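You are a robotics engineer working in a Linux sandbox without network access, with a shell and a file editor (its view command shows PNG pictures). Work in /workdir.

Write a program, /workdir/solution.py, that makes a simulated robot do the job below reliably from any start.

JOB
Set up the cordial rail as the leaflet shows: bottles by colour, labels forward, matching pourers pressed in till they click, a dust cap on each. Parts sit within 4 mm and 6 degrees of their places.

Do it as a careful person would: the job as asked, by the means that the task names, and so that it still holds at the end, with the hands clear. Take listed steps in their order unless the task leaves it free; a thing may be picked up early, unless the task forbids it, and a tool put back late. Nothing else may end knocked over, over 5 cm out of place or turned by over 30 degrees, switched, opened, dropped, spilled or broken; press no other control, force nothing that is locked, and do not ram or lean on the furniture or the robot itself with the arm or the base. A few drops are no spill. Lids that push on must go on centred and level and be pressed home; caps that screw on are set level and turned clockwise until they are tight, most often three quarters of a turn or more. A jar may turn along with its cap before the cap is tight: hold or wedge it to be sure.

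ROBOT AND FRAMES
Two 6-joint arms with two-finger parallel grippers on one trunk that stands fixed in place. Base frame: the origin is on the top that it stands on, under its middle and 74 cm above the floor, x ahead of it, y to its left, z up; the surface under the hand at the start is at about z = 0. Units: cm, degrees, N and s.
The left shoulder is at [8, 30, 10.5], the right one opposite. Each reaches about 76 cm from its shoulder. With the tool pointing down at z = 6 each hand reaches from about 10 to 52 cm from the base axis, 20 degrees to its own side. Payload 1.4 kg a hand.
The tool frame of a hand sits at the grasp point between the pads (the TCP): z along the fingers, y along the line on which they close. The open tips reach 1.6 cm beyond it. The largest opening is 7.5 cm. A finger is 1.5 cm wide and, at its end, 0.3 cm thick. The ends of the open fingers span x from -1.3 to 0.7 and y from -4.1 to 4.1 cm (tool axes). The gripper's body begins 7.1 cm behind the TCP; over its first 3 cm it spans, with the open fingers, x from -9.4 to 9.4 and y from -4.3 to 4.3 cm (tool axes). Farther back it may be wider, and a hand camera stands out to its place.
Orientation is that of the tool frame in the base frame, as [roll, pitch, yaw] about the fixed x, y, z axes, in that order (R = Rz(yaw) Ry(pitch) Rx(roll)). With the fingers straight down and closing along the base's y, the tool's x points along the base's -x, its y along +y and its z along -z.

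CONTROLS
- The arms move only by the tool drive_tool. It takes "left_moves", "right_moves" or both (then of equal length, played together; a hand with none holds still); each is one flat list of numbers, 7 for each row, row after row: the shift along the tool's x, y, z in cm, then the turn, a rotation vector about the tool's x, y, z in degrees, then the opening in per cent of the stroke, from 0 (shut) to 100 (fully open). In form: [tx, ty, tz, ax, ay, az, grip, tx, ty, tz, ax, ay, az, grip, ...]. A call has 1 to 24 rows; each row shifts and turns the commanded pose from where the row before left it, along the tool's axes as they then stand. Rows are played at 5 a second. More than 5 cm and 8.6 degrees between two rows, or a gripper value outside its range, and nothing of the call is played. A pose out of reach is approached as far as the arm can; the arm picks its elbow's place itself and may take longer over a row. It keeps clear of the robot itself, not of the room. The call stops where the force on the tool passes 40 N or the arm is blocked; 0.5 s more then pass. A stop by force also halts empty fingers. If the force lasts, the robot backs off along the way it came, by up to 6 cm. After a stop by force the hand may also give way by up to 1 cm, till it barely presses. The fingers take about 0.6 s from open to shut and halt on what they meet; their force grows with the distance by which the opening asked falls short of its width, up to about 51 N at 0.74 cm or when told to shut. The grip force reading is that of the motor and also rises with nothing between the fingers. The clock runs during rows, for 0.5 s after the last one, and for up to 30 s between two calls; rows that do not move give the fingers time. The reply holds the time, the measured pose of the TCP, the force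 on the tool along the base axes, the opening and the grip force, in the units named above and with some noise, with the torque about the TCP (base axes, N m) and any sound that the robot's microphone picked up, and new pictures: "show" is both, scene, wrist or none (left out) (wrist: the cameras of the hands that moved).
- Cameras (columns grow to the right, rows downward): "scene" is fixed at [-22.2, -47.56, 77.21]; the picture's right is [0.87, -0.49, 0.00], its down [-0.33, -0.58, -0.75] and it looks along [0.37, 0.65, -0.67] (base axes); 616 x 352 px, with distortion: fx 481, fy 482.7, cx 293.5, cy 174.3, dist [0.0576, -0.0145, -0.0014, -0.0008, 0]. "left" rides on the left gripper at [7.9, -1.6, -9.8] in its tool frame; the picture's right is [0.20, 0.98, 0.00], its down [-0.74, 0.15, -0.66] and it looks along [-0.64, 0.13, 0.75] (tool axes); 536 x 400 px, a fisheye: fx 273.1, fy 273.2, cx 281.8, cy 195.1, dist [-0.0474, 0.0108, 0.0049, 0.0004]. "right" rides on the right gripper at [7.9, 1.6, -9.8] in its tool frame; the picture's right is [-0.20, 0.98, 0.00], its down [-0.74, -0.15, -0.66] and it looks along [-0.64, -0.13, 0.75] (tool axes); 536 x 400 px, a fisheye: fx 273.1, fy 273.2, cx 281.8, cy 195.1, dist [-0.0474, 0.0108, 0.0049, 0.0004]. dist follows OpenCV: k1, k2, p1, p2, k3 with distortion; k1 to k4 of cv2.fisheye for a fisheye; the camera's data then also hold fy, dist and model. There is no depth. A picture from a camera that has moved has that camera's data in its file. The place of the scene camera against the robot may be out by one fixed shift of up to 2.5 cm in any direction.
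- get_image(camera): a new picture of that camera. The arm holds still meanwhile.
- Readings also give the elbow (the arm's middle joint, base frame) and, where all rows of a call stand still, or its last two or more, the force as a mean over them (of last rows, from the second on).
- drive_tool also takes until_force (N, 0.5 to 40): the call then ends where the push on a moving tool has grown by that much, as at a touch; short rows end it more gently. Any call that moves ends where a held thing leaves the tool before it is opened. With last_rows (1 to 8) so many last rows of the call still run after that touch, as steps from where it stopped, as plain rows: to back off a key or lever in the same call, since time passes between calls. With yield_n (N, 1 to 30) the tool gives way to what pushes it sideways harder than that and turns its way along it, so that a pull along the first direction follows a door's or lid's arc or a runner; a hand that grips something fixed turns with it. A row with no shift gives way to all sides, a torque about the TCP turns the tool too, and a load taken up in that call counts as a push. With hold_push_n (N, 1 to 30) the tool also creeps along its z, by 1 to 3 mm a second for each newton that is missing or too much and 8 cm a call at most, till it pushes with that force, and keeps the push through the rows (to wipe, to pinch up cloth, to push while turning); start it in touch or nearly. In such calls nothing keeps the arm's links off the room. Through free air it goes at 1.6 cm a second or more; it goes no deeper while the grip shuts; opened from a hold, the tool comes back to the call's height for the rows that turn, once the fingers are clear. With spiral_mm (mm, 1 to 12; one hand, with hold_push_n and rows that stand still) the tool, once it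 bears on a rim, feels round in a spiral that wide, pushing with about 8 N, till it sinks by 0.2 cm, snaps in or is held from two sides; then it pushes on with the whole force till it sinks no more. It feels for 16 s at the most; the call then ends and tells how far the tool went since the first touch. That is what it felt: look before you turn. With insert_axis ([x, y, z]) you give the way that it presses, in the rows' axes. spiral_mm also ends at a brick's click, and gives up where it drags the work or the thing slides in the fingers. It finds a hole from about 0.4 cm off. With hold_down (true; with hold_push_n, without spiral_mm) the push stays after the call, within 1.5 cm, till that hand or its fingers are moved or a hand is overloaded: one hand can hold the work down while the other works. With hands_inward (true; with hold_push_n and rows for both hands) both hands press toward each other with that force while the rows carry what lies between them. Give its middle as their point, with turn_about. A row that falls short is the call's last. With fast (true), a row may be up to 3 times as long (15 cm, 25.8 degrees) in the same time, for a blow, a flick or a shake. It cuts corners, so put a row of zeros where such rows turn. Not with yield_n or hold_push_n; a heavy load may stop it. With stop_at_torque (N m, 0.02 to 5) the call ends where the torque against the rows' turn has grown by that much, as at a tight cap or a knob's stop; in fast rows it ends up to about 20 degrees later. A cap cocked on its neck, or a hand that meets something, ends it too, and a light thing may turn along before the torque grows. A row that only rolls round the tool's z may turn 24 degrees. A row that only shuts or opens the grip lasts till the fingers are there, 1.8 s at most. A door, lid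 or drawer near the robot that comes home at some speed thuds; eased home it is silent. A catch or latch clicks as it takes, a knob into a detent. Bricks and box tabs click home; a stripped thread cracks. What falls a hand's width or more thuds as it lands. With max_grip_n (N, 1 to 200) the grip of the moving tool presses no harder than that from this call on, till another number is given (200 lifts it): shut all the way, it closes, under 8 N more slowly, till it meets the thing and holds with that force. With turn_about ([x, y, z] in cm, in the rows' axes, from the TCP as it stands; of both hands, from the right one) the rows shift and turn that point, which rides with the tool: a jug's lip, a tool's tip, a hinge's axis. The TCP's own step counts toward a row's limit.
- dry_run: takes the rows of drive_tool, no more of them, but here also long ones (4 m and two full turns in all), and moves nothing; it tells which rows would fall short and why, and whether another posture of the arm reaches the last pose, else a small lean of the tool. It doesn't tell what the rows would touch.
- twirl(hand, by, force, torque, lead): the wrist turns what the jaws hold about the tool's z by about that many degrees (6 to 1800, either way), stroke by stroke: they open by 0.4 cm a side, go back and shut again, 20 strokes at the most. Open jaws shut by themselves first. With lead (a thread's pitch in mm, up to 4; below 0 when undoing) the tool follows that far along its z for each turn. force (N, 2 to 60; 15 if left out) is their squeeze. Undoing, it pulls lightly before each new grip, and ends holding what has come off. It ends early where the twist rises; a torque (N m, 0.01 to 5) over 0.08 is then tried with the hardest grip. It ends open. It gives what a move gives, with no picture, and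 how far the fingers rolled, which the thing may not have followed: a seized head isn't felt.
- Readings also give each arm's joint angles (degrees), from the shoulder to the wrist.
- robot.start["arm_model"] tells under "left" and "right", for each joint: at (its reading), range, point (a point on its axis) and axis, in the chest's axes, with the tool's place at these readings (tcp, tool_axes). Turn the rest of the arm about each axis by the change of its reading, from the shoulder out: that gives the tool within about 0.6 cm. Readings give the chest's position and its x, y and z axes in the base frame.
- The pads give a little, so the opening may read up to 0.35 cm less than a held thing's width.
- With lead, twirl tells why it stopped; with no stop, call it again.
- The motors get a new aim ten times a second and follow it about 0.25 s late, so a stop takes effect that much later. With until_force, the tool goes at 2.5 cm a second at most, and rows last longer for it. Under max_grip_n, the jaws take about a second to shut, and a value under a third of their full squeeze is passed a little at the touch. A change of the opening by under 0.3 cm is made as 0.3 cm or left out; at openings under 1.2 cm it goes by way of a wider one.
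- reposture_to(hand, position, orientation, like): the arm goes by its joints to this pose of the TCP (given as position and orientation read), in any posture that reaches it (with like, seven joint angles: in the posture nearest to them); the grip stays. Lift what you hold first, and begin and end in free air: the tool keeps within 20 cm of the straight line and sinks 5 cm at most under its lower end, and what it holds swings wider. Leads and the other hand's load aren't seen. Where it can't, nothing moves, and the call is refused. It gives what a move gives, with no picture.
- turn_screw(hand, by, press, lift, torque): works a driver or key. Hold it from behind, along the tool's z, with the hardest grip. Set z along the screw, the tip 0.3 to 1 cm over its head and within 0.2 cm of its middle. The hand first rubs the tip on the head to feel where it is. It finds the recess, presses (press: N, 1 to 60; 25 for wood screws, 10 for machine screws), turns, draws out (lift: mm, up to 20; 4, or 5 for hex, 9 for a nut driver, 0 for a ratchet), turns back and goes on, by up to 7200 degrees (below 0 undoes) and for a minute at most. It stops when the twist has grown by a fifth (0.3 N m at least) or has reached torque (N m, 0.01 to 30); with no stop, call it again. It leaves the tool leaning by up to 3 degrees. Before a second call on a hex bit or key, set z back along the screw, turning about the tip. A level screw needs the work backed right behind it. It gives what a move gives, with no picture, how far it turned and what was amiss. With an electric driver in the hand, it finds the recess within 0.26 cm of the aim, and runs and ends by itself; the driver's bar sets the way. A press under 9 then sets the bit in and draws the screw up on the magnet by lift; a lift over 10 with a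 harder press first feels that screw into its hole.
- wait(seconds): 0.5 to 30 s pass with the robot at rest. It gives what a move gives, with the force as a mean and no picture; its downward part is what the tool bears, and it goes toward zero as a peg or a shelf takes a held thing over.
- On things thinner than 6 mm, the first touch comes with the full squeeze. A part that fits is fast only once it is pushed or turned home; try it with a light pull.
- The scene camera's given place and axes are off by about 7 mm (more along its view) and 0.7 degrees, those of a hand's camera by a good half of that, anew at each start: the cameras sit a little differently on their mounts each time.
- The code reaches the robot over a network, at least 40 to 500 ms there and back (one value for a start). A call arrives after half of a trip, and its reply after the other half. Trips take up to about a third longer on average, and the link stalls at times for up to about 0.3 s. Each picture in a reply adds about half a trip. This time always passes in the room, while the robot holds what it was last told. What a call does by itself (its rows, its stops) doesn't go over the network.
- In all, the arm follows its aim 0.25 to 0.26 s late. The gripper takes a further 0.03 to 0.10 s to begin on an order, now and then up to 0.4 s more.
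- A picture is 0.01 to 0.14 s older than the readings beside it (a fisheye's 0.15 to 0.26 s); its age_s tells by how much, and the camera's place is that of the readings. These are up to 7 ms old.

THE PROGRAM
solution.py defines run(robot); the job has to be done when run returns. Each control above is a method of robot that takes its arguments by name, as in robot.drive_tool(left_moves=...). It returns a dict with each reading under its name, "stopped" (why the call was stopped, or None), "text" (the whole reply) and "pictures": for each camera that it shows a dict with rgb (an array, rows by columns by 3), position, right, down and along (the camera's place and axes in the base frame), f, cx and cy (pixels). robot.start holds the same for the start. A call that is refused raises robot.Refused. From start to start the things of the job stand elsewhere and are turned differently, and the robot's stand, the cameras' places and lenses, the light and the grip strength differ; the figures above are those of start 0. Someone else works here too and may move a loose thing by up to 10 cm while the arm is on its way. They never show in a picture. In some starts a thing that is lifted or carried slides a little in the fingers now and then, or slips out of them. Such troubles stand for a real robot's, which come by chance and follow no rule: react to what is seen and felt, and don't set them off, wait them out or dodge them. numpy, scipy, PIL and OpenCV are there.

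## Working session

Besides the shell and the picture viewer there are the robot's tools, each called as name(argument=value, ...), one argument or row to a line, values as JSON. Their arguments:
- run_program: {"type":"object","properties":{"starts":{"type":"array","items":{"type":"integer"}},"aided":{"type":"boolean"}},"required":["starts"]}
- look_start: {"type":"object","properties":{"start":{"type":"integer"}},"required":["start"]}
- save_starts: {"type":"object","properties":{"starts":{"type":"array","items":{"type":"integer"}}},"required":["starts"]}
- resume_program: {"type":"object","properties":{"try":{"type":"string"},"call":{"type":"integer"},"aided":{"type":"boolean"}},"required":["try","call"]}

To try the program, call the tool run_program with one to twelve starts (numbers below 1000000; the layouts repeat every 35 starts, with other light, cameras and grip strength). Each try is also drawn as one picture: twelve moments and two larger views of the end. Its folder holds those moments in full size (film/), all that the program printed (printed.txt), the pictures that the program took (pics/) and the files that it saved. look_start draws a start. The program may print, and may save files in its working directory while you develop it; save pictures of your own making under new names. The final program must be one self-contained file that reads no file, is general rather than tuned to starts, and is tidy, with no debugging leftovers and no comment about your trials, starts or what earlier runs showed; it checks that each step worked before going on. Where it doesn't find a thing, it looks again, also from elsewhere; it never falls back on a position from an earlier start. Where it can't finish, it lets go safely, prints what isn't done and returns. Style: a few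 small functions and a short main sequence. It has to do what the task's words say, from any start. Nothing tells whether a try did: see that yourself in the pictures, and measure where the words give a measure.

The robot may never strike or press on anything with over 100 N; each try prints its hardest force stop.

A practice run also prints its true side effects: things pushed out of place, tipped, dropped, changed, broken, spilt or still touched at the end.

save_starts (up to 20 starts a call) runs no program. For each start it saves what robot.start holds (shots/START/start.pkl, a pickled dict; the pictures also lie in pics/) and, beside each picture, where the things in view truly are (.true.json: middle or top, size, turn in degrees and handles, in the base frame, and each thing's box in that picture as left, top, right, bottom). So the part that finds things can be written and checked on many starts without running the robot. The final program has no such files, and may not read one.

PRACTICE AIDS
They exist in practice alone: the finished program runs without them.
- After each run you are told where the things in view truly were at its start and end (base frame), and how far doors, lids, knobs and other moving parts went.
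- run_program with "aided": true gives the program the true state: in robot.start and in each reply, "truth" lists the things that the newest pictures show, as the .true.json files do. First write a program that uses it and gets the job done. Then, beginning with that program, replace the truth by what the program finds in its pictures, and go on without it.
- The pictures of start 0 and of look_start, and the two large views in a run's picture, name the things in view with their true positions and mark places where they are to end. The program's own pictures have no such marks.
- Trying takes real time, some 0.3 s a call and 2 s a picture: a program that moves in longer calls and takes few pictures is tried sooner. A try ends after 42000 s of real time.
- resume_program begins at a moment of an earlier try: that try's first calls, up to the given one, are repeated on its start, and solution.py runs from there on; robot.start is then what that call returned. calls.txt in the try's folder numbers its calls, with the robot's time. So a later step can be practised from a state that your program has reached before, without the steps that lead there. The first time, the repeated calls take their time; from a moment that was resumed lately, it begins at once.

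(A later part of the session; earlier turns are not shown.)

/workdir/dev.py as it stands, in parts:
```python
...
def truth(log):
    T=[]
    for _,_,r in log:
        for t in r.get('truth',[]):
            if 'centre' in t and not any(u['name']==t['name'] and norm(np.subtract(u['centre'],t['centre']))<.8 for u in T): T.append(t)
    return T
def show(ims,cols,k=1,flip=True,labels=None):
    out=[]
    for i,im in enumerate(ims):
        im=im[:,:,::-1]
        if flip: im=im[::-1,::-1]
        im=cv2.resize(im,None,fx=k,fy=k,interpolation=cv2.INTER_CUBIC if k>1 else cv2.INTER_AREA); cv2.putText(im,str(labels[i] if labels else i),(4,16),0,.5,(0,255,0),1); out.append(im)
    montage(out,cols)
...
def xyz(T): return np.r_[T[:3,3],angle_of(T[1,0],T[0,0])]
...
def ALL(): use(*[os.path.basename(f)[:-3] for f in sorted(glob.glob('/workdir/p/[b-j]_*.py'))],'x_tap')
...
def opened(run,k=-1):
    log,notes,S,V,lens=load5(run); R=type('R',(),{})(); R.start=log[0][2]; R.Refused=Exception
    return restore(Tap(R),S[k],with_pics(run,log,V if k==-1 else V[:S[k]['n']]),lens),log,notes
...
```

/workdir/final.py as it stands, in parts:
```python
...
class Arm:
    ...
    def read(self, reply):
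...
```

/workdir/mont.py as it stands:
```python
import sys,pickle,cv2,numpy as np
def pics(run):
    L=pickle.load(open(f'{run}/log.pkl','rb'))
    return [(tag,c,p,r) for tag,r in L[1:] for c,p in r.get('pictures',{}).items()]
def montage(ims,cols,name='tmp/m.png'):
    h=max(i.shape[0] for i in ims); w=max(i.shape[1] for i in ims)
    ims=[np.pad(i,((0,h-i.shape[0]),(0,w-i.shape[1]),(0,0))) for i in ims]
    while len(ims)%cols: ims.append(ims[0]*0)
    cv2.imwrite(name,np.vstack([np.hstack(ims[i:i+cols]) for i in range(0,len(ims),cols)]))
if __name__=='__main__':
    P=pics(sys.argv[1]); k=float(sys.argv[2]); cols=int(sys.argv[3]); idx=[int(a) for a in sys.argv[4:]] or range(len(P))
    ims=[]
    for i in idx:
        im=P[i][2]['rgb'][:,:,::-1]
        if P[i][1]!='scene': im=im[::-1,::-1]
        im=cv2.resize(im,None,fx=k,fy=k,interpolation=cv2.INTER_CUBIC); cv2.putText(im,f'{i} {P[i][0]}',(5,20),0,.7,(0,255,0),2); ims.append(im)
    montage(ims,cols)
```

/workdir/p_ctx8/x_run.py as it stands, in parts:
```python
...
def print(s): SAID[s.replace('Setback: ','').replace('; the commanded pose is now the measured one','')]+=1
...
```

```bash
cd /workdir && cat p/h_handle.py p/i_main.py
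```

```text
# ---------------------------------------------------------------- taking, giving and pressing

PROBES = ((0, 0), (0, 0), (0, -0.25), (0, 0.25), (0.25, 0), (-0.25, 0))
IN_HAND = (0.4, 0.05, 0.4, 1, 3, 1)
LOOSE = {kind: (1, 1, 0.5, tilt, tilt, 5) for kind, tilt in zip(BULK, (0.8, 2.5, 3))}
SLIDES = [shift(x, 0, z) @ turn(Y, tilt) for x, z, tilt in product(*[np.linspace(-1.2, 1.2, 5)] * 2, range(-90, 91, 9))]
SEEN = 0.33


def refit(thing, view, spread=None):
    """Measures a resting thing anew, as the hand that took the picture sees it; tells whether it is there."""
    bench, before = view.arm.bench, thing.pose
    solids = bench.solids(thing) + (view.arm.held.solids() if view.arm.held else [])
    earlier = [other for other in bench.views if other.number >= thing.since and other is not view]
    views = nearest_views(earlier, thing.middle, solids, 4) + [view]
    spread = (FLAT if thing.upright else LYING) if spread is None else spread
    share = (fit if thing.done else locate)(thing, views, spread, solids)[-1]
    note("refit", thing, view, share, likeness(thing, [view], solids))
    if share < (SEEN / 2 if thing.kind == "rail" else SEEN):
        thing.pose = before
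    return thing.pose is not before


def refit_held(arm, views):
    """Measures how a thing sits in the fingers, in which it may have slid; a cap is oval in their squeeze."""
    def slid(slide):
        return replace(arm.held, pose=arm.tool @ slide @ arm.in_hand @ oval)

    def fitted(thing):
        if thing.kind == "bottle":
            locate(thing, views, (0.3, 0.3, 0.3, 1, 1, 8), solids, thing.pose @ shift(z=8))
        return fit(thing, views, IN_HAND, solids, arm.tool), thing.pose @ inv(oval)

    if not holding(arm):
        raise Setback(f"the {arm.held.name} has slipped out")
    squeeze, closing = (arm.held.kind == "cap") * max(1 - arm.gap / 1.8, 0), turn(Z, angle_of(*arm.in_hand[Y, 1::-1]))
    oval, solids = closing @ np.diag((1 - squeeze, 1 + squeeze, 1, 1)) @ inv(closing), arm.bench.solids()
    shares, pose = fitted(slid(np.eye(4)))
    if shares.min() < 0.45:
        likely = sorted(map(slid, SLIDES), key=lambda thing: -likeness(thing, views, solids))[:8]
        shares, pose = max([(shares + 0.05, pose), *map(fitted, likely)], key=lambda pair: pair[0].sum())
        note("slid", replace(arm.held, pose=pose), views[-1], shares)
    arm.held.pose, arm.in_hand = pose, inv(arm.tool) @ pose
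    for view in views:
        note("held" if view is views[-1] else "side", replace(arm.held, pose=pose @ oval), view, shares, arm.gap)
    return shares.mean() > SEEN


def holding(arm):
    return arm.held and abs(arm.gap - arm.held_by.width) < 0.25 + 0.15 * arm.held_by.width


def reach_for(move):
    """Brings the open fingers round a thing, measuring it twice on the way."""
    arm, thing, grip = move.arm, move.thing, move.grip
    planned, point = (level(thing.pose) if thing.upright else thing.pose) @ move.hold, apply(thing.pose, grip.height * UP)[0]

    def measured():
        if not refit(thing, look(arm), LOOSE[thing.kind] if thing.place else None):
            thing.unsure, thing.since = not thing.place, arm.bench.looks
            raise Setback(f"the {thing.name} is not where it was")
        return shift(*apply(thing.pose, grip.height * UP)[0] - point) @ planned

    if move.cost == np.inf:
        raise Setback(f"no hand can get at the {thing.name}")
    arm.grip(grip.opening, grip.force)
    travel(arm, arm.solve(planned @ BACK), () if thing.place else (19, 12, 6))
    tool = measured()
    arm.creep(tool @ BACK, 1.0, 0.2)
    arm.slide(tool @ shift(z=-1))
    arm.creep(measured(), 0.4, 0.1)


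def grasp(move):
    arm, thing, grip = move.arm, move.thing, move.grip
    arm.handled = thing
    reach_for(move)
    arm.grip(0, grip.force)
    note("gripped", thing, None, arm.gap)
    pivot = inv(arm.tool) @ thing.pose @ shift(z=grip.height)
    squared = nudge(np.r_[pivot[:3, 3] * (1, 0, 1), np.degrees(np.cross(pivot[:3, Z], pivot[:3, Z] * (1, 0, 1)))])
    arm.held, arm.held_by, arm.in_hand = thing, grip, squared @ shift(*-pivot[:3, 3]) @ pivot @ shift(z=-grip.height)
    if not holding(arm):
        raise Setback(f"the {thing.name} is not between the fingers")
    if thing.kind == "bottle":
        arm.bear(BOTTLE_WEIGHT, arm.joints)


def carry(move):
    arm, thing = move.arm, move.thing
    grasp(move)
    thing.place, thing.moves, thing.clicked = None, thing.moves + 1, False
    arm.slide(LIFTS[thing.kind] @ arm.tool)
    refit_held(arm, [look(arm)])
    put(arm, move.place)


def trim(move):
    """Turns and centres a bottle in its pocket without lifting it out."""
    arm = move.arm
    grasp(move)
    look_at(arm.bench, [arm.held], [look(arm)])
    for _ in range(2):
        if measure(arm, move.place):
            arm.creep(shift(z=0.1) @ move.place.pose @ inv(arm.in_hand), 0.3, 0.08)
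    let_go(arm)


def press(move):
    grasp(move)
    push_home(move.arm)
    let_go(move.arm)


def measure(arm, place):
    """Measures the held thing, and any seat for it, which the other hand sees from the side; tells whether that worked."""
    if not place.seat:
        return refit_held(arm, [look(arm)])
    side, own = look(arm.other), look(arm)
    side.open &= ~hand_pixels(arm.other.lens, inv(side.pose) @ arm.tool, arm.gap)
    refit(place.seat, own)
    note("seat", place.seat, side)
    return refit_held(arm, [aligned(side, place.seat, arm.bench.solids(place.seat) + arm.held.solids()), own])


def hover(arm, places):
    """Brings the held thing over the handiest of the places; tells that place, and the thing's spin there."""
    thing, tools = arm.held, np.array([place.pose @ turn(Z, SPINS) @ inv(arm.in_hand) for place in places])
    costs = awkwardness(arm, thing, arm.held_by, tools, obstacles(arm.bench)) + strain(arm, thing, tools).clip(0, 10) / 5
    costs += label_costs(thing, SPINS) + [[place.cost] for place in places]
    if np.isinf(costs).all():
        raise Setback(f"the {thing.name} cannot be set down as it is held")
    best = np.unravel_index(costs.argmin(), costs.shape)
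    place, spin = places[best[0]], turn(Z, SPINS[best[1]])
    travel(arm, arm.solve(LIFTS[thing.kind] @ tools[best]))
    if place.seat:
        look_at(arm.bench, [replace(thing, pose=place.pose @ spin), thing], [look(arm)])
    return place, spin


def lower(arm, place, aside):
    """Lines the held thing up over its place, so much aside, and lets it down; tells whether it went in."""
    def over(height):
        return shift(z=height) @ place.pose @ aside @ inv(arm.in_hand)

    for height, tolerance in ((place.entry + 0.9, 0.2), (place.entry + 0.35, 0.08)) if place.seat else ((1.0, 0.3),):
        unseen = not measure(arm, place) and place.seat
        if unseen or norm(twist(inv(arm.tool) @ over(height))[3:]) > 15:
            return False
        arm.creep(over(height), 0.5, tolerance)
    bind = BINDS[arm.held.kind] if place.seat else 0
    for step in arm.line_to(over(bind), 0.35):
        arm.correct(step)
        if (arm.tool - step)[Z, 3] > 0.7:
            break
    seen = measure(arm, place)
    off = (arm.held.pose - place.pose)[:3, 3]
    note("down", arm.held, None, off, arm.lead)
    return not place.seat or (seen and off[Z] < bind + 0.9 and norm(off[:2]) < 0.7 and arm.held.pose[Z, Z] > 0.97)


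def push_home(arm):
    """Presses the held thing straight down into its seat, harder and harder, till it clicks or gives way."""
    thing, start = arm.held, arm.joints
    sink = arm.solve(shift(z=-np.clip((thing.pose - thing.place.pose)[Z, 3], 0.2, 1.2)) @ arm.tool) - start
    arm.heading = np.sign(sink) * (np.abs(sink) > 0.2 * np.abs(sink).max())
    for force in range(3, PRESS_FORCES[thing.kind] + 1, 3):
        off = (thing.pose - thing.place.pose)[:3, 3]
        if holding(arm) and not thing.clicked and off[Z] > -1 and norm(off[:2]) < 1.3:
            arm.bear(-force, start + sink * min(1, force / 21))
    note("press", thing, None, arm.load, thing.clicked, off, arm.aim - arm.motors, arm.gap)


def put(arm, place=None):
    """Sets the held thing down at a place, or else wherever that is handy, presses it home in a seat, and lets go."""
    thing, places = arm.held, [place] if place else list(spare_places(arm.bench, arm.held, (0, 0, 0, 0.4, 0.7, 1, 2, 3)))
    for probe in PROBES:
        place, spin = hover(arm, places)
        if lower(arm, place, shift(*probe) @ spin):
            thing.place = place.seat and place
            if thing.place and thing.kind in PRESS_GRIPS and strain(arm, thing, arm.tool) < 8:
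                park(arm.other)
                arm.grip(0, PRESS_GRIPS[thing.kind].force)
                push_home(arm)
            return let_go(arm)
        arm.slide(shift(z=max(0.3, (LIFTS[thing.kind] @ place.pose - thing.pose)[Z, 3])) @ arm.tool)
    raise Setback(f"the {thing.name} does not go in")


def let_go(arm):
    park(arm.other)
    arm.relax()
    thing, arm.held = arm.held, None
    thing.since = arm.bench.looks
    arm.grip(arm.held_by.opening, 10)
    refit(thing, look(arm), LOOSE[thing.kind])
    arm.slide(arm.tool @ BACK)


def recover(arm):
    """Frees a hand after a setback: it eases off, backs away, and puts what it still carries on the table."""
    thing, bench = arm.held, arm.bench
    if thing and (thing.place or not holding(arm)):
        arm.relax()
        arm.take_command()
        arm.held, thing.since = None, bench.looks
        if not thing.place:
            lose(bench, thing)
        arm.grip(max(arm.gap + 1.8, arm.held_by.opening), 10)
    solids = obstacles(bench) + limbs(arm.other, arm.other.joints)
    if clearance(arm, arm.joints[None], solids, arm.gap, arm.held, arm.in_hand) < 3:
        back_off(arm, solids)
    arm.take_command()
    if arm.held:
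        put(arm)


def lose(bench, thing):
    """Takes a thing, and all that sat on it, to have fallen onto the table somewhere below."""
    thing.pose = shift(z=(not thing.upright) - thing.pose[Z, 3]) @ thing.pose
    thing.unsure, thing.place, thing.done = True, None, False
    for rider in bench.things:
        if rider.place and rider.place.seat is thing:
            lose(bench, rider)


# ---------------------------------------------------------------- the job

SURVEY = (((-40, 103, 80, 0, -15), (95, 60, 25, -10, -45, -75)),
          ((-27, 100, 78, 25, -105), (-35, 10, 55, 100, 135)),
          ((-22, 92, 70, -28, 108), (75, 30, -15, -60)))
PARTS = [*product(("bottle", "pourer"), range(len(COLOURS)), (1,)), ("cap", DARK, len(COLOURS))]
SEATED = np.array([0.15, 0.15, 0.3, 0.7, 0.7, 10])
TOLERANCES = {"bottle": (0.45, 0.6, 3.5), "pourer": (0.4, 0.4, 1), "cap": (0.4, 0.28, 1)}
MOST_TRIES, MOST_STEPS = 12, 80


def rise(arm):
    """Lifts the hand straight up over all that may stand on the table, tilting it outward as far as it must."""
    start, swing, path = arm.tool, turn(Z, arm.joints[0]), []
    for z in np.arange(start[Z, 3] + 1, 27):
        tools = swing @ turn(Y, -np.arange(60.0)) @ inv(swing) @ start
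        tools[:, :3, 3] = *start[:2, 3], z
        joints = joints_for(arm.base, tools)
        path.append(joints[arm.leeway(joints).clip(None, 3).argmax()])
    arm.follow(path, pace=2.0)
    arm.follow([np.r_[arm.joints[0], -30, 80, 60, 0, 0], mirrored(arm, PARKED)])
    arm.take_command()


def sweep(arm, aside=0.0):
    """Pictures of all the table round an arm, from above everything on it."""
    views = []
    for posture, swings in SURVEY:
        for swing in swings:
            arm.follow([mirrored(arm, (swing + aside, *posture))], pace=4.0)
            views.append(look(arm))
    arm.follow([mirrored(arm, PARKED)], pace=4.0)
    return views


def find_missing(bench, plan):
    for kind, colour, count in PARTS:
        count -= sum((thing.kind, thing.colour) == (kind, colour) for thing in bench.things)
        if count:
            found = find_things(plan, kind, colour, count, bench.fixtures, bench.solids())
            bench.things += [replace(thing, since=plan.views[0].number) for thing in found]


def take_stock(bench):
    """Looks over the whole table, calibrates the arms on these pictures and finds everything in them."""
    for arm in bench.arms:
        rise(arm)
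    for arm in bench.arms:
        arm.tip_pixels = find_fingertips(sweep(arm))
    pairs = matches(bench.views)
    calibrate(bench.arms, bench.views, pairs)
    for arm in bench.arms:
        arm.table_colour = table_colour([view for view in bench.views if view.arm is arm])
    plan = Plan(list(bench.views))
    rail = find_rail(plan)
    bench.fixtures = {"rail": rail, "holder": find_holder(plan), "leaflet": find_leaflet(rail, spots(bench.views, pairs))}
    find_missing(bench, plan)
    if len(bench.things) < sum(count for *_, count in PARTS):
        search(bench)


def search(bench):
    """Looks over the whole table again, from other places, for what is missing or may have moved."""
    clear_hands(bench)
    bench.things = [thing for thing in bench.things if not thing.unsure]
    find_missing(bench, Plan([view for arm in bench.arms for view in sweep(arm, -RANDOM.uniform(5, 25))]))


def track_holder(bench, views):
    """Measures the holder anew if these pictures show it well, for it stands loose."""
    holder = bench.fixtures["holder"]
    seen = replace(holder, pose=shift(z=-holder.pose[Z, 3]) @ holder.pose)
    if fit(seen, views, FLAT, bench.solids(holder)).min() > 0.55:
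        holder.pose = seen.pose


def examine(bench, thing):
    """Finds a loose thing anew, from nearby and from two sides."""
    thing.unsure, views = True, []
    for _ in range(3):
        views.append(look_at(bench, [thing], views))
        plan, solids = Plan(views, thing.middle[:2], (16, 16)), bench.solids(thing)
        found = find_things(plan, thing.kind, thing.colour, 1, bench.fixtures, solids, [replace(thing)])
        note("examine", found[0] if found else thing, views[-1], len(found))
        if found:
            thing.pose = found[0].pose
        if found and len(views) > 1:
            if thing.kind == "cap" and not thing.upright:
                find_open_end(thing, views + [look_at(bench, [thing], [])], solids)
            thing.unsure, thing.since = False, views[0].number
            return track_holder(bench, views)
    search(bench)
    raise Setback(f"the {thing.name} had to be searched for")


def stack_of(bench, bottle):
    """A bottle and what has been put on it, from the bottom up."""
    return [thing for kind in BULK for thing in bench.things if thing.kind == kind and thing.base is bottle]


def misfit(thing):
    """How far a thing is from its place: sideways and upward in cm, and about its axis in degrees if it has a label."""
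    off = thing.middle - replace(thing, pose=thing.place.pose).middle
    return norm(off[:2]), off[Z], abs(twist(inv(thing.place.pose) @ thing.pose)[5]) * (thing.kind == "bottle")


def judge(bench, thing, views):
    """Measures a thing against its seat and marks whether it is as it should be; tells whether it is there at all."""
    seat, seated = thing.place.seat, replace(thing, pose=thing.place.pose)
    share = locate(seated, [aligned(view, seat, bench.solids(seat)) for view in views], SEATED, bench.solids(thing)).mean()
    note("inspect", seated, views[-1], share, np.array(misfit(seated)), wrap(angle_of(seated.pose[Y, X], seated.pose[X, X]) + 90))
    tolerances = np.multiply(TOLERANCES[thing.kind], 1.4 if thing.done else 1)
    thing.done = share > 0.42 and np.less(misfit(seated), tolerances).all() and (thing.kind != "pourer" or thing.clicked)
    if share > 0.42:
        thing.pose = seated.pose
    return share > 0.42 or refit(thing, views[-1], LOOSE[thing.kind])


def inspect(bench, bottle):
    """Looks at a pocket from two sides, and again if something seems amiss, and judges the parts in it."""
    rail, stack, views = bench.fixtures["rail"], stack_of(bench, bottle), []
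    for _ in range(2):
        for _ in range(2):
            views.append(look_at(bench, stack, views))
        fit(rail, views, (1, 1, 0.3, 0.01, 0.01, 0.3), bench.solids(rail), bottle.place.pose)
        missing = [thing for thing in stack if not judge(bench, thing, views)]
        if all(thing.done for thing in stack):
            break
    for thing in missing:
        lose(bench, thing)


def places_for(bench, kind):
    """Where the things of a kind belong: bottles behind their tags, pourers in bottles of their colour, caps on pourers."""
    rail, seats = bench.fixtures["rail"], [thing for thing in bench.things if thing.place]
    if kind == "bottle":
        return [Place(shift(0, y, POCKET_FLOOR) @ turn(Z, 180), rail, 3.0, colour) for y, colour in zip(POCKETS, rail.tags)]
    if kind == "pourer":
        return [Place(shift(z=PLUG_HEIGHT), seat, 2.0, seat.colour) for seat in seats if seat.kind == "bottle"]
    return [Place(shift(z=CAP_HEIGHT), seat, 4.4) for seat in seats if seat.kind == "pourer"]


def first_of(bench, pairs, places):
    """Of pairs of a thing and a place, the one that is easiest now and would suffer most from waiting."""
    urgency = crowding(bench, pairs[0][0].kind, places)
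    return min(pairs, key=lambda pair: min(plan_move(bench, *pair).cost, 14) + 3 * pair[0].tries - urgency[places.index(pair[1])])


def bring_out(bench, thing, places):
    """Moves a thing to a free part of the table, where it waits for its turn, if a closer look bears out the need."""
    thing.tries += 1
    examine(bench, thing)
    if boxed_in(bench, places) is thing:
        move = plan_clearing(bench, thing) or plan_take(bench, thing, obstacles(bench, thing))
        note("move", move.thing, None, move.cost, move.arm.name, "h%g/s%g/a%.1f/b%g" % (move.grip.height, move.grip.skew, move.grip.aside, move.grip.brush), round(180 - angle_of(-move.hold[Z, X], move.hold[Z, Z]) % 360), "out")
        carry(move)


def advance(bench, kind, places):
    """Works on the thing that is easiest to bring to one of the places."""
    if any(arm.held for arm in bench.arms):
        clear_hands(bench)
    for thing in bench.things:
        if thing.unsure:
            examine(bench, thing)
    if kind == "bottle" and (thing := boxed_in(bench, places)):
        return bring_out(bench, thing, places)
    pairs = ([(thing, thing.place) for thing in bench.things if thing.place in places]
             or [(thing, place) for thing, place in product(bench.things, places)
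                 if (thing.kind, thing.colour, thing.place) == (kind, place.colour, None)])
    if not pairs:
        bench.tries += places
        return search(bench)
    thing, place = first_of(bench, pairs, places)
    thing.tries += 1
    bench.tries.append(place)
    aside, high, turned = misfit(thing) if thing.place else (np.inf,) * 3
    if not thing.place:
        examine(bench, thing)
    if kind != "bottle" and aside < 0.8:
        press(plan_press(bench, thing))
    else:
        move = plan_clearing(bench, thing) or plan_move(bench, thing, place, detours=turned > 15)
        note("move", move.thing, None, move.cost, move.arm.name, "h%g/s%g/a%.1f/b%g" % (move.grip.height, move.grip.skew, move.grip.aside, move.grip.brush), round(180 - angle_of(-move.hold[Z, X], move.hold[Z, Z]) % 360), move.place is place)
        (trim if move.place and high < 1 and turned < 15 else carry)(move)
    if thing.place:
        inspect(bench, thing.base)


def next_places(bench):
    """The kind of thing whose turn it is, in the leaflet's order, and its places that are not right yet."""
    filled = [thing.place for thing in bench.things if thing.done]
    for kind in BULK:
        if places := [place for place in places_for(bench, kind) if place not in filled and bench.tries.count(place) < MOST_TRIES]:
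            return kind, places
    return None


def review(bench):
    """Inspects every pocket once more."""
    for bottle in [thing for thing in bench.things if thing.kind == "bottle" and thing.place]:
        attempt(inspect, bench, bottle)


def undone(bench):
    """The parts that are not as the leaflet shows."""
    done = [(thing.base.colour, thing.kind) for thing in bench.things if thing.done]
    return [f"the {kind} of the {name} cordial" for (colour, name), kind in product(enumerate(COLOURS), BULK) if (colour, kind) not in done]


def clear_hands(bench):
    for arm in sorted(bench.arms, key=lambda arm: not arm.held):
        if arm.held:
            put(arm)
        park(arm)


def attempt(step, bench, *arguments):
    """Takes a step; if it meets with a setback, the hands are freed for the next."""
    try:
        step(bench, *arguments)
    except Setback as setback:
        print(f"Setback: {setback}")
        note("setback", None, None, str(setback))
        bench.busy.mishaps.append(bench.busy.tool)
        for arms in [*permutations((bench.busy, bench.busy.other))] * 3:
            try:
                for arm in arms:
                    recover(arm)
                return
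            except Setback as further:
                print(f"While freeing the hands: {further}")


def run(robot):
    bench = Bench(robot)
    attempt(take_stock, bench)
    work(bench)


def work(bench):
    for _ in range(MOST_STEPS):
        if not (task := bench.fixtures and next_places(bench)):
            break
        state(bench, task[0])
        attempt(advance, bench, *task)
        if not next_places(bench):
            review(bench)
    attempt(clear_hands, bench)
    print("Not done: " + ", ".join(undone(bench)) if undone(bench) else "The rail is set up.")
```

```bash
cd /workdir && cat mk.sh fin.py p/x_tap.py p/x_run.py stock2.py sb.py endt.py; ls; ls runs 2>/dev/null | tail -20
```

```text
#!/bin/bash
# mk.sh [run state] -> practice build
cd /workdir; cat p/[a-j]_*.py p/x_tap.py p/${X:-x_run}.py > solution.py
if [ -n "$1" ]; then echo "RESUME=('$1',$2)" >> solution.py; python3 -c "
import pickle;S=pickle.load(open('runs/$1/log.pkl','rb'))[2][$2];print('resume call',S['call'],S['tag'])"; else echo "RESUME=None" >> solution.py; fi
python3 -c "import ast;ast.parse(open('solution.py').read())"
# builds the final, self-contained solution.py from p/a..i (strips practice notes)
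import glob,re,ast,collections
s=''.join(open(f).read() for f in sorted(glob.glob('/workdir/p/[a-j]_*.py')))
s=re.sub(r' +for view in views:\n +note\(.*\n','',s)
s=re.sub(r'(?m)^ +(note|state)\(.*\n','',s)
a='    work(bench)\n\n\ndef work(bench):\n'; assert a in s; s=s.replace(a,'')
T=ast.parse(s); assert not re.search(r'\b(note|state|TAP|pickle|truth|open)\(',s)
loads=collections.Counter([n.id for n in ast.walk(T) if isinstance(n,ast.Name) and isinstance(n.ctx,ast.Load)]+[n.attr for n in ast.walk(T) if isinstance(n,ast.Attribute) and isinstance(n.ctx,ast.Load)])
for n in ast.walk(T):
    if isinstance(n,(ast.FunctionDef,ast.ClassDef)) and not loads[n.name] and n.name not in('run','__init__'): print('unused def',n.name)
    if isinstance(n,ast.alias) and not loads[n.asname or n.name]: print('unused import',n.name)
    if isinstance(n,ast.Attribute) and isinstance(n.ctx,ast.Store) and not loads[n.attr]: print('unused attr',n.attr)
    if isinstance(n,ast.Name) and isinstance(n.ctx,ast.Store) and not loads[n.id] and n.id!='_': print('unused name',n.id)
    if isinstance(n,ast.FunctionDef):
        L={m.id for m in ast.walk(n) if isinstance(m,ast.Name) and isinstance(m.ctx,ast.Load)}
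        for x in {m.id for m in ast.walk(n) if isinstance(m,ast.Name) and isinstance(m.ctx,ast.Store)}|{a.arg for a in n.args.args}:
            if x not in L and x not in('_','self'): print('unused local',n.name,x)
open('/workdir/solution.py','w').write(s); open('/workdir/final.py','w').write(s)
print(len(s.split('\n')),'lines; longest',max(map(len,s.split('\n'))))

import pickle,sys,time,traceback,os
np.set_printoptions(precision=2,suppress=True,linewidth=200)
class Tap:
    def __init__(s,robot):
        global TAP; TAP=s
        s.known={}; s.V=[]; s.r=robot; s.start=robot.start; s.Refused=robot.Refused; s.log=[('start',{},s.strip(robot.start))]; s.notes=[]; s.states=[]; s.t0=time.time()
    def strip(s,r):
        if 'truth' in r: r={**r,'truth':[s.known.setdefault(repr(t),t) for t in ({a:b for a,b in t.items() if 'box' not in a} for t in r['truth'])]}
        return {k:({c:{a:b for a,b in p.items() if a!='rgb'} for c,p in v.items()} if k=='pictures' else v) for k,v in r.items()}
    def __getattr__(s,n):
        def f(**k):
            r=getattr(s.r,n)(**k); s.log.append((n,k,s.strip(r))); return r
        return f
def tdump(t): return t and {k:(v.copy() if isinstance(v,np.ndarray) else v) for k,v in vars(t).items() if not isinstance(v,Place)}
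def note(tag,thing=None,view=None,*a):
    if view and view.exact: thing=replace(thing,pose=view.tool@view.arm.mount@inv(view.pose)@thing.pose)
    TAP.notes.append((len(TAP.log)-1,tag,tdump(thing),view and view.index,a))
_init=View.__init__
def _vinit(s,*a):
    s.meta={}; _init(s,*a); s.index=s.number; s.meta.update(arm=s.arm.name,bent=s.bent,gap=s.gap,call=len(TAP.log)-1,run=None,truth=TAP.log[-1][2].get('truth')); TAP.V.append(s.meta)
    b=cv2.imencode('.jpg',s.rgb,[cv2.IMWRITE_JPEG_QUALITY,93,cv2.IMWRITE_JPEG_SAMPLING_FACTOR,cv2.IMWRITE_JPEG_SAMPLING_FACTOR_444])[1].tobytes(); n=f'frames{s.number//300}.bin'
    with open(n,'ab') as f: s.meta['jpg']=(n,f.tell(),len(b)); f.write(b)
_place=View.place
def _vplace(s,play): _place(s,play); s.meta['play']=play
View.place=_vplace
View.__init__=_vinit
def state(bench,tag=''):
    TAP.states.append(dict(call=len(TAP.log)-1,tag=tag,n=len(TAP.V),things=[tdump(t) for t in bench.things],fix=[tdump(t) for t in bench.fixtures.values()],
      extra={},
      places=[t.place and (t.place.offset,bench.things.index(t.place.seat) if t.place.seat in bench.things else -1,t.place.entry,t.place.colour) for t in bench.things],
      arms=[{**{k:v for k,v in vars(a).items() if k not in('robot','bench','held','lens','held_by','handled')},'held':bench.things.index(a.held) if a.held in bench.things else None,'held_by':a.held_by and vars(a.held_by)} for a in bench.arms]))
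def save(bench):
    V=TAP.V
    pickle.dump((TAP.log,TAP.notes,TAP.states,V,{a.name:a.lens for a in bench.arms}),open('log.pkl','wb'))
def restore(robot,S,V,lens):
    robot.start={**robot.start,'pictures':lens}; bench=Bench(robot)
    def th(d): t=Thing.__new__(Thing); vars(t).update(pickle.loads(pickle.dumps(d))); return t
    bench.things=[th(d) for d in S['things']]; bench.fixtures={d['kind']:th(d) for d in S['fix']}; vars(bench).update(S['extra'])
    for a,d in zip(bench.arms,S['arms']): vars(a).update(d); a.held=None if d['held'] is None else bench.things[d['held']]; a.held_by=a.held_by and Grip(**{k:v for k,v in a.held_by.items() if k in Grip.__dataclass_fields__})
    for t,p in zip(bench.things,S.get('places',())): t.place=p and Place(p[0],bench.things[p[1]] if p[1]>=0 else bench.fixtures['rail'],*p[2:])
    if 'opened' in globals(): bench.views=[]
    for d in V:
        v=View.__new__(View); vars(v).update(d); v.meta={k:x for k,x in d.items() if k!='rgb'}; TAP.V.append(v.meta); v.arm=bench.arms[d['arm']=='right']; v.features=v.tints=None; v.exact=False; v.index=v.number=bench.looks; v.place(v.play); bench.looks+=1
        if 'opened' in globals() or v.rgb.size>9: bench.views.append(v)
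    return bench
import glob
def load5(run):
    L=pickle.load(open(f'/workdir/runs/{run}/log.pkl','rb'))
    if run[:3] in('026','028','029'):
        for s in L[2]: s['n']=sum(v['call']<=s['call'] for v in L[3])
    return L
def with_pics(run,log,V):
    for d in V: d['run']=d['run'] or run; d['rgb']=np.zeros((1,1,3),np.uint8)
    for d in V if 'opened' in globals() else V[-30:]:
        if 'jpg' in d and os.path.exists(n:=f"/workdir/runs/{d['run']}/{d['jpg'][0]}"): d['rgb']=cv2.imdecode(np.fromfile(n,np.uint8,d['jpg'][2],offset=d['jpg'][1]),1)
    return V
def resumed(robot,run,k):
    log,notes,S,V,lens=load5(run); return restore(robot,S[k],with_pics(run,log,V[:S[k]['n']]),lens)
import builtins,collections
SAID=collections.Counter()
def print(s): SAID[s.replace('Setback: ','').replace('; the commanded pose is now the measured one','')]+=1
def run(robot):
    robot=Tap(robot); bench=resumed(robot,*RESUME) if RESUME else Bench(robot)
    try:
        if not RESUME: attempt(take_stock,bench); state(bench,'stock')
        work(bench)
    except Exception: print(traceback.format_exc()[-600:])
    finally: builtins.print(' | '.join(f'{k} x{n}' if n>1 else k for k,n in SAID.items())); state(bench,'end'); save(bench)
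exec(open('/workdir/dev.py').read()); ALL()
for run in sys.argv[1:]:
    B,log,notes=opened(run,0); old=B.things; B.things=[]; views=B.views[:30]; plan=Plan(views); t=time.time(); F=B.fixtures
    rail=find_rail(plan); B.fixtures={**F,'rail':rail,'holder':find_holder(plan)}
    find_missing(B,plan); TT=true_things(truth(log[:views[-1].call+1]))
    print(run,len(B.things),f'{time.time()-t:.0f}s','rail',xyz(rail.pose),xyz(F['rail'].pose),'holder',xyz(B.fixtures['holder'].pose)-xyz(F['holder'].pose))
    print('  new',np.array([norm(versus(t,TT)[1]) for t in B.things])); print('  old',np.array([norm(versus(t,TT)[1]) for t in old]))
# sb.py PATTERN RUN... : the notes before each setback that matches
exec(open('/workdir/dev.py').read()); ALL()
import re
K=int(os.environ.get('K',2))
for run in sys.argv[2:]:
    log,notes,S,V,_=load5(run); notes=[n for n in notes if n[1] not in('lag','state','seat','side')]
    def line(n):
        c,tag,d,vi,a=n; s=f'{tag}'+(f' v{vi}' if vi is not None else '')+' '+' '.join(map(fm,a))
        if vi is not None and d and V[vi]['truth']:
            try: u,e,an=versus(mkthing(d),true_things(V[vi]['truth'])); s+=f" z{u.t['centre'][2]} t{u.t['tilt']}/{np.degrees(np.arccos(min(1,d['pose'][2,2]))):.0f} e{norm(e):.1f}"
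            except ValueError: pass
        return s
    for i,n in enumerate(notes):
        if n[1]=='setback' and re.search(sys.argv[1],n[4][0]):
            mv=[m for m in notes[:i] if m[1]=='move'][-1]
            print(run[4:],n[0],n[4][0][4:44],'|',line(mv),'|',' | '.join(line(m) for m in notes[i-K:i] if m is not mv))
# endt.py RUN.. : last true state of each part, snaps and other sounds
import pickle,sys,collections,numpy as np
for run in sys.argv[1:]:
    log=pickle.load(open(f'runs/{run}/log.pkl','rb'))[0]; T=[]
    for _,_,r in log[::-1][:70]:
        for t in r.get('truth',[]):
            if 'centre' in t and not any(u['name']==t['name'] and np.linalg.norm(np.subtract(u['centre'],t['centre']))<2 for u in T): T.append(t)
    k=lambda w:[t for t in T if t['name'].endswith(w)]
    print(run,'yaw',[t['yaw'] for t in k('bottle')],'tilt',max(t['tilt'] for t in k('bottle')+k('pourer')+k('cap')),[t['centre'][2] for t in k('pourer')],[t['centre'][2] for t in k('cap')],dict(collections.Counter(str(r['heard']) for _,_,r in log if r.get('heard'))))
anch.py
balls.py
benches.py
c.py
cal0.py
captilt.py
chk.py
cl.py
dev.py
dump.py
ed.py
endt.py
ex.py
exall.py
expo.py
fin.py
final.py
fit2.py
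fitk.py
gs.py
hu.py
ins.py
lab.py
lay.pkl
lay.py
lb.py
lead.py
marg.py
mk.sh
mont.py
msgs.py
n.py
ov.py
p
p_ctx5
p_ctx6
p_ctx7
p_ctx8
pics
raildim.py
rel.py
runs
sb.py
sfm.py
short.py
shots
sim.py
solution.py
src
st.py
start0
stock2.py
tilts.py
tmp
tools.py
top.py
tx.py
v.py
w.py
why.py
030_start29
030_start30
031_start101
031_start102
031_start104
031_start106
031_start107
031_start110
031_start113
031_start114
031_start126
036_start101
036_start110
036_start126
036_start208
036_start215
036_start244
036_start255
036_start270
036_start276
```

```bash
cd /workdir && cat dev.py ed.py v.py w.py expo.py; df -h . | tail -1
```

```text
import pickle,glob,sys,os,time,json
from mont import montage
def use(*parts):
    for n in parts: exec(compile(open(f'/workdir/p/{n}.py').read(),f'p/{n}.py','exec'),globals())
use('a_geom')
np.set_printoptions(precision=2,suppress=True,linewidth=220)
def load(run): return pickle.load(open(f'runs/{run}/log.pkl','rb'))
_P={}
def pic(run,call,cam):
    if (run,cam) not in _P:
        fs=sorted(glob.glob(f'runs/{run}/pics/*_{cam}.png'),key=lambda f:int(os.path.basename(f).split('_')[0]))
        _P[run,cam]=dict(zip([i for i,l in enumerate(load(run)[0]) if cam in l[2].get('pictures',{})],fs))
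    return cv2.imread(_P[run,cam][call])[:,:,::-1].copy()
def truth(log):
    T=[]
    for _,_,r in log:
        for t in r.get('truth',[]):
            if 'centre' in t and not any(u['name']==t['name'] and norm(np.subtract(u['centre'],t['centre']))<.8 for u in T): T.append(t)
    return T
def show(ims,cols,k=1,flip=True,labels=None):
    out=[]
    for i,im in enumerate(ims):
        im=im[:,:,::-1]
        if flip: im=im[::-1,::-1]
        im=cv2.resize(im,None,fx=k,fy=k,interpolation=cv2.INTER_CUBIC if k>1 else cv2.INTER_AREA); cv2.putText(im,str(labels[i] if labels else i),(4,16),0,.5,(0,255,0),1); out.append(im)
    montage(out,cols)
class Fake:
    def __init__(s,run,log):
        s.start=dict(log[0][2]); s.start['pictures']={c:{**p,'rgb':pic(run,0,c)} for c,p in s.start['pictures'].items()}
def survey_views(run):
    log,notes=load(run); R=Fake(run,log); arms={h:Arm(R,h,None) for h in BASES}; V=[]
    for a in arms.values(): a.first_bent=a.bent; a.errors=np.zeros(15)
    for n in notes:
        if n[1]=='view':
            a=arms[n[2]]; a.motors,a.heading,a.gap=n[3:6]; V.append(View(a,pic(run,n[0],n[2])))
    return list(arms.values()),V,truth(log)
S8=[f'008_start{s}' for s in (0,1,2,3,4,5,6,7,8,9,11)]
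def calibrated(run,again=False):
    arms,V,T=survey_views(run); f=f'runs/{run}/cal2.pkl'
    for a in arms: a.tip_pixels=find_fingertips([v for v in V if v.arm is a])
    if again or not os.path.exists(f):
        calibrate(arms,V); pickle.dump(([a.errors for a in arms],[v.play for v in V]),open(f,'wb'))
    E,Pl=pickle.load(open(f,'rb'))
    for a,e in zip(arms,E): a.set_errors(e)
    for v,p in zip(V,Pl): v.place(p)
    return arms,V,T
NAMES={'cherry':0,'red':0,'lemon':1,'yellow':1,'mint':2,'green':2,'violet':3,'purple':3}
def crop(v,at,half,n=240,img=None):
    a=np.array(at)-v.eye; d=norm(a); a=a/d; r=unit(np.cross(a,UP)); dn=np.cross(a,r); f=n/2/half*d
    yy,xx=np.mgrid[:n,:n]; W=a+((xx-n/2)[...,None]*r+(yy-n/2)[...,None]*dn)/f
    u=v.pixels(v.eye+W).astype(np.float32); im=cv2.remap(v.rgb if img is None else img,u,None,cv2.INTER_CUBIC)
    def pr(Y): Y=(np.array(Y)-v.eye)@np.c_[r,dn,a]; return Y[...,:2]/Y[...,2:]*f+n/2
    return im,pr
def dots(im,px,c=(0,255,255),r=1):
    for p in np.reshape(px,(-1,2)):
        if np.isfinite(p).all() and abs(p).max()<5000: cv2.circle(im,(int(p[0]*16),int(p[1]*16)),int(r*16),c,-1,cv2.LINE_AA,4)
def side(v,at,zr,half=4,k=40,step=1):
    at=np.array([at[0],at[1],0.]); r=unit(np.cross(at-v.eye,UP)); xs=np.arange(-half,half,1/k); zs=np.arange(zr[1],zr[0],-1/k)
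    im=cv2.remap(v.rgb,v.pixels(at+xs[None,:,None]*r+zs[:,None,None]*UP).astype(np.float32),None,cv2.INTER_CUBIC)
    for z in np.arange(np.ceil(zr[0]),zr[1],step):
        cv2.putText(im,f'{z:g}',(0,int((zr[1]-z)*k)+3),0,.4,(0,0,255),1)
        for x in np.arange(-half+1,half,step): dots(im,np.array([(x+half)*k,(zr[1]-z)*k]))
    return im
def xyz(T): return np.r_[T[:3,3],angle_of(T[1,0],T[0,0])]
def true_things(T):
    out=[]
    for t in T:
        w=t['name'].split(); k=w[-1]
        if k in BULK:
            th=Thing(k,shift(*t['centre'])@turn(Z,t['yaw'])@turn(Y,t['tilt'] if t['tilt']>30 else 0)@shift(z=-BULK[k][-1][1]/2),NAMES.get(w[0],DARK)); th.t=t; out.append(th)
    return out
def versus(th,TT):
    u=min([u for u in TT if u.name==th.name],key=lambda u:norm(u.middle-th.middle)); c=u.pose[:3,2]@th.pose[:3,2]
    return u,th.middle-u.middle,np.degrees(np.arccos(np.clip(abs(c) if th.kind=='cap' else c,-1,1)))
def draw(th,v,half=6,n=200,txt=''):
    im,pr=crop(v,th.middle if th.kind in BULK else th.pose[:3,3],half,n); dots(im,pr(apply(th.pose,outline(th,v.eye)[0])),r=.5); cv2.putText(im,txt,(4,n-6),0,.45,(255,0,0),1); return im
def ALL(): use(*[os.path.basename(f)[:-3] for f in sorted(glob.glob('/workdir/p/[b-j]_*.py'))],'x_tap')
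def mkthing(d): t=Thing.__new__(Thing); vars(t).update(pickle.loads(pickle.dumps(d))); return t
def opened(run,k=-1):
    log,notes,S,V,lens=load5(run); R=type('R',(),{})(); R.start=log[0][2]; R.Refused=Exception
    return restore(Tap(R),S[k],with_pics(run,log,V if k==-1 else V[:S[k]['n']]),lens),log,notes
def fm(x): return f'{x:.2f}' if isinstance(x,float) else str(x)
def notes_of(run,lo=0,hi=9999,tags=None):
    B,log,notes=opened(run)
    for c,tag,d,vi,a in notes:
        if lo<=c<=hi and (not tags or tag in tags):
            s=f'{c} {tag} '+(mkthing(d).name if d else '')+(f' v{vi}' if vi is not None else '')+' '+' '.join(map(fm,a))
            if vi is not None and d and B.views[vi].truth:
                try: u,e,an=versus(mkthing(d),true_things(B.views[vi].truth)); s+=f" | true {u.t['centre']} t{u.t['tilt']} y{u.t['yaw']:.0f} err {e} tilt {np.degrees(np.arccos(min(1,d['pose'][2,2]))):.1f}"
                except ValueError: pass
            print(s)
    return B,log,notes
def full(run,vis,k=1.15,cols=3):
    B,log,notes=opened(run); M={vi:cv2.resize(B.views[vi].rgb,None,fx=k,fy=k,interpolation=cv2.INTER_CUBIC) for vi in vis}
    for c,tag,d,vi,a in notes:
        if vi in vis and d: t=mkthing(d); v=B.views[vi]; dots(M[vi],(v.pixels(apply(t.pose,outline(t,v.eye)[0]))+.5)*k-.5,r=.6)
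    show(list(M.values()),cols,labels=vis)
def at_view(run,vi,cache={}):
    if run not in cache: cache.clear(); cache[run]=(opened(run),load5(run))
    (A,log,notes),(_,_,S,V,lens)=cache[run]; s=[s for s in S if s['n']<=vi][-1]; R=type('R',(),{})(); R.start=log[0][2]; R.Refused=Exception
    return restore(Tap(R),s,[],lens),A.views,notes
def sub(f,a,b):
    s=open(f'/workdir/p/{f}.py').read(); assert s.count(a)==1,(f,a,s.count(a)); open(f'/workdir/p/{f}.py','w').write(s.replace(a,b))
def fun(f,name,new):
    import ast
    s=open(f'/workdir/p/{f}.py').read(); L=s.split('\n'); N=[n for n in ast.walk(ast.parse(s)) if isinstance(n,(ast.FunctionDef,ast.ClassDef)) and n.name==name]; assert len(N)==1,(name,len(N)); n=N[0]
    a=min([n.lineno]+[d.lineno for d in n.decorator_list]); L[a-1:n.end_lineno]=new.strip('\n').split('\n') if new.strip() else []
    import re; open(f'/workdir/p/{f}.py','w').write(re.sub(r'\n{3,}(    (def|@))',r'\n\n\1',re.sub(r'\n{4,}','\n\n\n','\n'.join(L))))
exec(open('/workdir/dev.py').read()); ALL()
full(sys.argv[1],list(map(int,sys.argv[2:])),1)
# w.py RUN views... : full views with the model of all things as they were at the last state before
exec(open('/workdir/dev.py').read()); ALL()
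run=sys.argv[1]; vis=list(map(int,sys.argv[2:])); B,log,notes=opened(run); S=load5(run)[2]; ims=[]
for vi in vis:
    v=B.views[vi]; s=[s for s in S if s['n']<=vi][-1]; im=v.rgb.copy()
    for d in s['fix']+s['things']:
        t=mkthing(d)
        if t.kind in BULK: P=apply(t.pose,outline(t,v.eye)[0])
        else: P=np.vstack([apply(so.pose,np.linspace(a,b,40)*so.half) for so in t.solids()[:2] for a,b in combinations(product((-1,1),repeat=3),2) if sum(np.array(a)!=b)==1])
        dots(im,v.pixels(P[(P-v.eye)@v.pose[:3,2]>0]),r=.4)
    ims.append(im)
show(ims,3,1,labels=vis)
import glob,cv2,numpy as np,re,sys
R={}
for f in glob.glob('shots/*/pics/000_[lr]*.png')+glob.glob('runs/03*/pics/000_[lr]*.png'):
    s=int(re.findall(r'(\d+)/pics',f)[0]); im=cv2.imread(f)[:,:,::-1]; c=np.percentile(im[60:330,60:480].reshape(-1,3),75,0); g=np.float32(im[60:330,60:480,1])
    noise=np.median(np.abs(g-cv2.GaussianBlur(g,(0,0),1.5)))*1.48
    gr=lambda s:np.percentile(np.hypot(*np.gradient(cv2.GaussianBlur(g,(0,0),s))),99.7)
    R[f"{s}{f[-9:-4].strip('_')[0]}"]=(c[1],c[0]/c[1],c[2]/c[1],noise,gr(.5)/gr(2))
print(len(R))
for i,n in enumerate(('bright','r/g','b/g','noise','sharp')):
    L=sorted(R,key=lambda k:R[k][i]); print(n,' '.join(f'{k}:{R[k][i]:.3g}' for k in L[:5]),'|',f'{R[L[len(L)//2]][i]:.3g}','|',' '.join(f'{k}:{R[k][i]:.3g}' for k in L[-7:]))
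/dev/vda        252G  6.8G   75G   9% /
```

```bash
cd /workdir && cp -r p p_ctx9 && cat > t110.py <<'EOF'
exec(open('/workdir/dev.py').read()); ALL()
B,log,notes=opened('036_start110',0)
V=B.views[:30]
print([a.table_colour for a in B.arms], [a.errors for a in B.arms],[a.tip_pixels for a in B.arms])
print({k:xyz(t.pose) for k,t in B.fixtures.items()})
for t in truth(log[:V[-1].call+1]): print(t['name'],t['centre'],t['yaw'],t['tilt'])
show([v.rgb for v in V],6,.5)
EOF
OMP_NUM_THREADS=1 python3 t110.py
```

```text
[array([262., 262., 260.], dtype=float32), array([230.94, 213.  , 179.64], dtype=float32)] [array([ 0.02, -0.16, -0.08, -0.12, -1.54, -1.86,  0.27,  0.09, -0.06,  0.02,  0.15, -0.28, -0.06, -0.27,  0.38]), array([-0.18,  0.09,  0.11,  2.99, -1.88,  1.88,  0.08,  0.2 , -0.32,  0.14,  0.22,  0.05,  1.43, -0.61,  0.15])] [array([[197.83, 145.3 ],
       [348.19, 172.03]]), array([[207.44, 172.52],
       [353.78, 147.77]])]
{'rail': array([-27.89, -85.87,  -0.02, -12.9 ]), 'holder': array([ 18.01,  -7.23,   0.01, -44.97]), 'leaflet': array([-11.1 , -84.82,  -0.02, -36.9 ])}
cherry cordial bottle [79.7, 22.5, 8.3] -27.0 0
black dust cap [20.3, 3.9, 0.9] -45.0 89
lemon cordial bottle [58.3, 31.7, 8.3] 61.0 0
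black dust cap [14.7, -3.2, 3.4] -91.0 0
mint cordial bottle [66.5, 51.9, 8.3] -138.0 0
black dust cap [22.5, 14.0, 2.6] 74.0 0
violet cordial bottle [61.8, 41.4, 8.3] -122.0 0
black dust cap [4.1, -6.8, 0.9] -45.0 89
red pourer [24.1, -2.3, 1.5] 138.0 90
yellow pourer [31.6, -5.7, 1.5] 84.0 90
green pourer [17.5, -11.1, 4.8] -135.0 0
purple pourer [30.9, -15.5, 1.5] 44.0 90
pourer holder [17.9, -7.2, 1.5] -135.0 0
leaflet [59.5, -1.5, 13.3] -138.0 0
black seal [-26.9, -55.2, 0.4] -135.0 0
```

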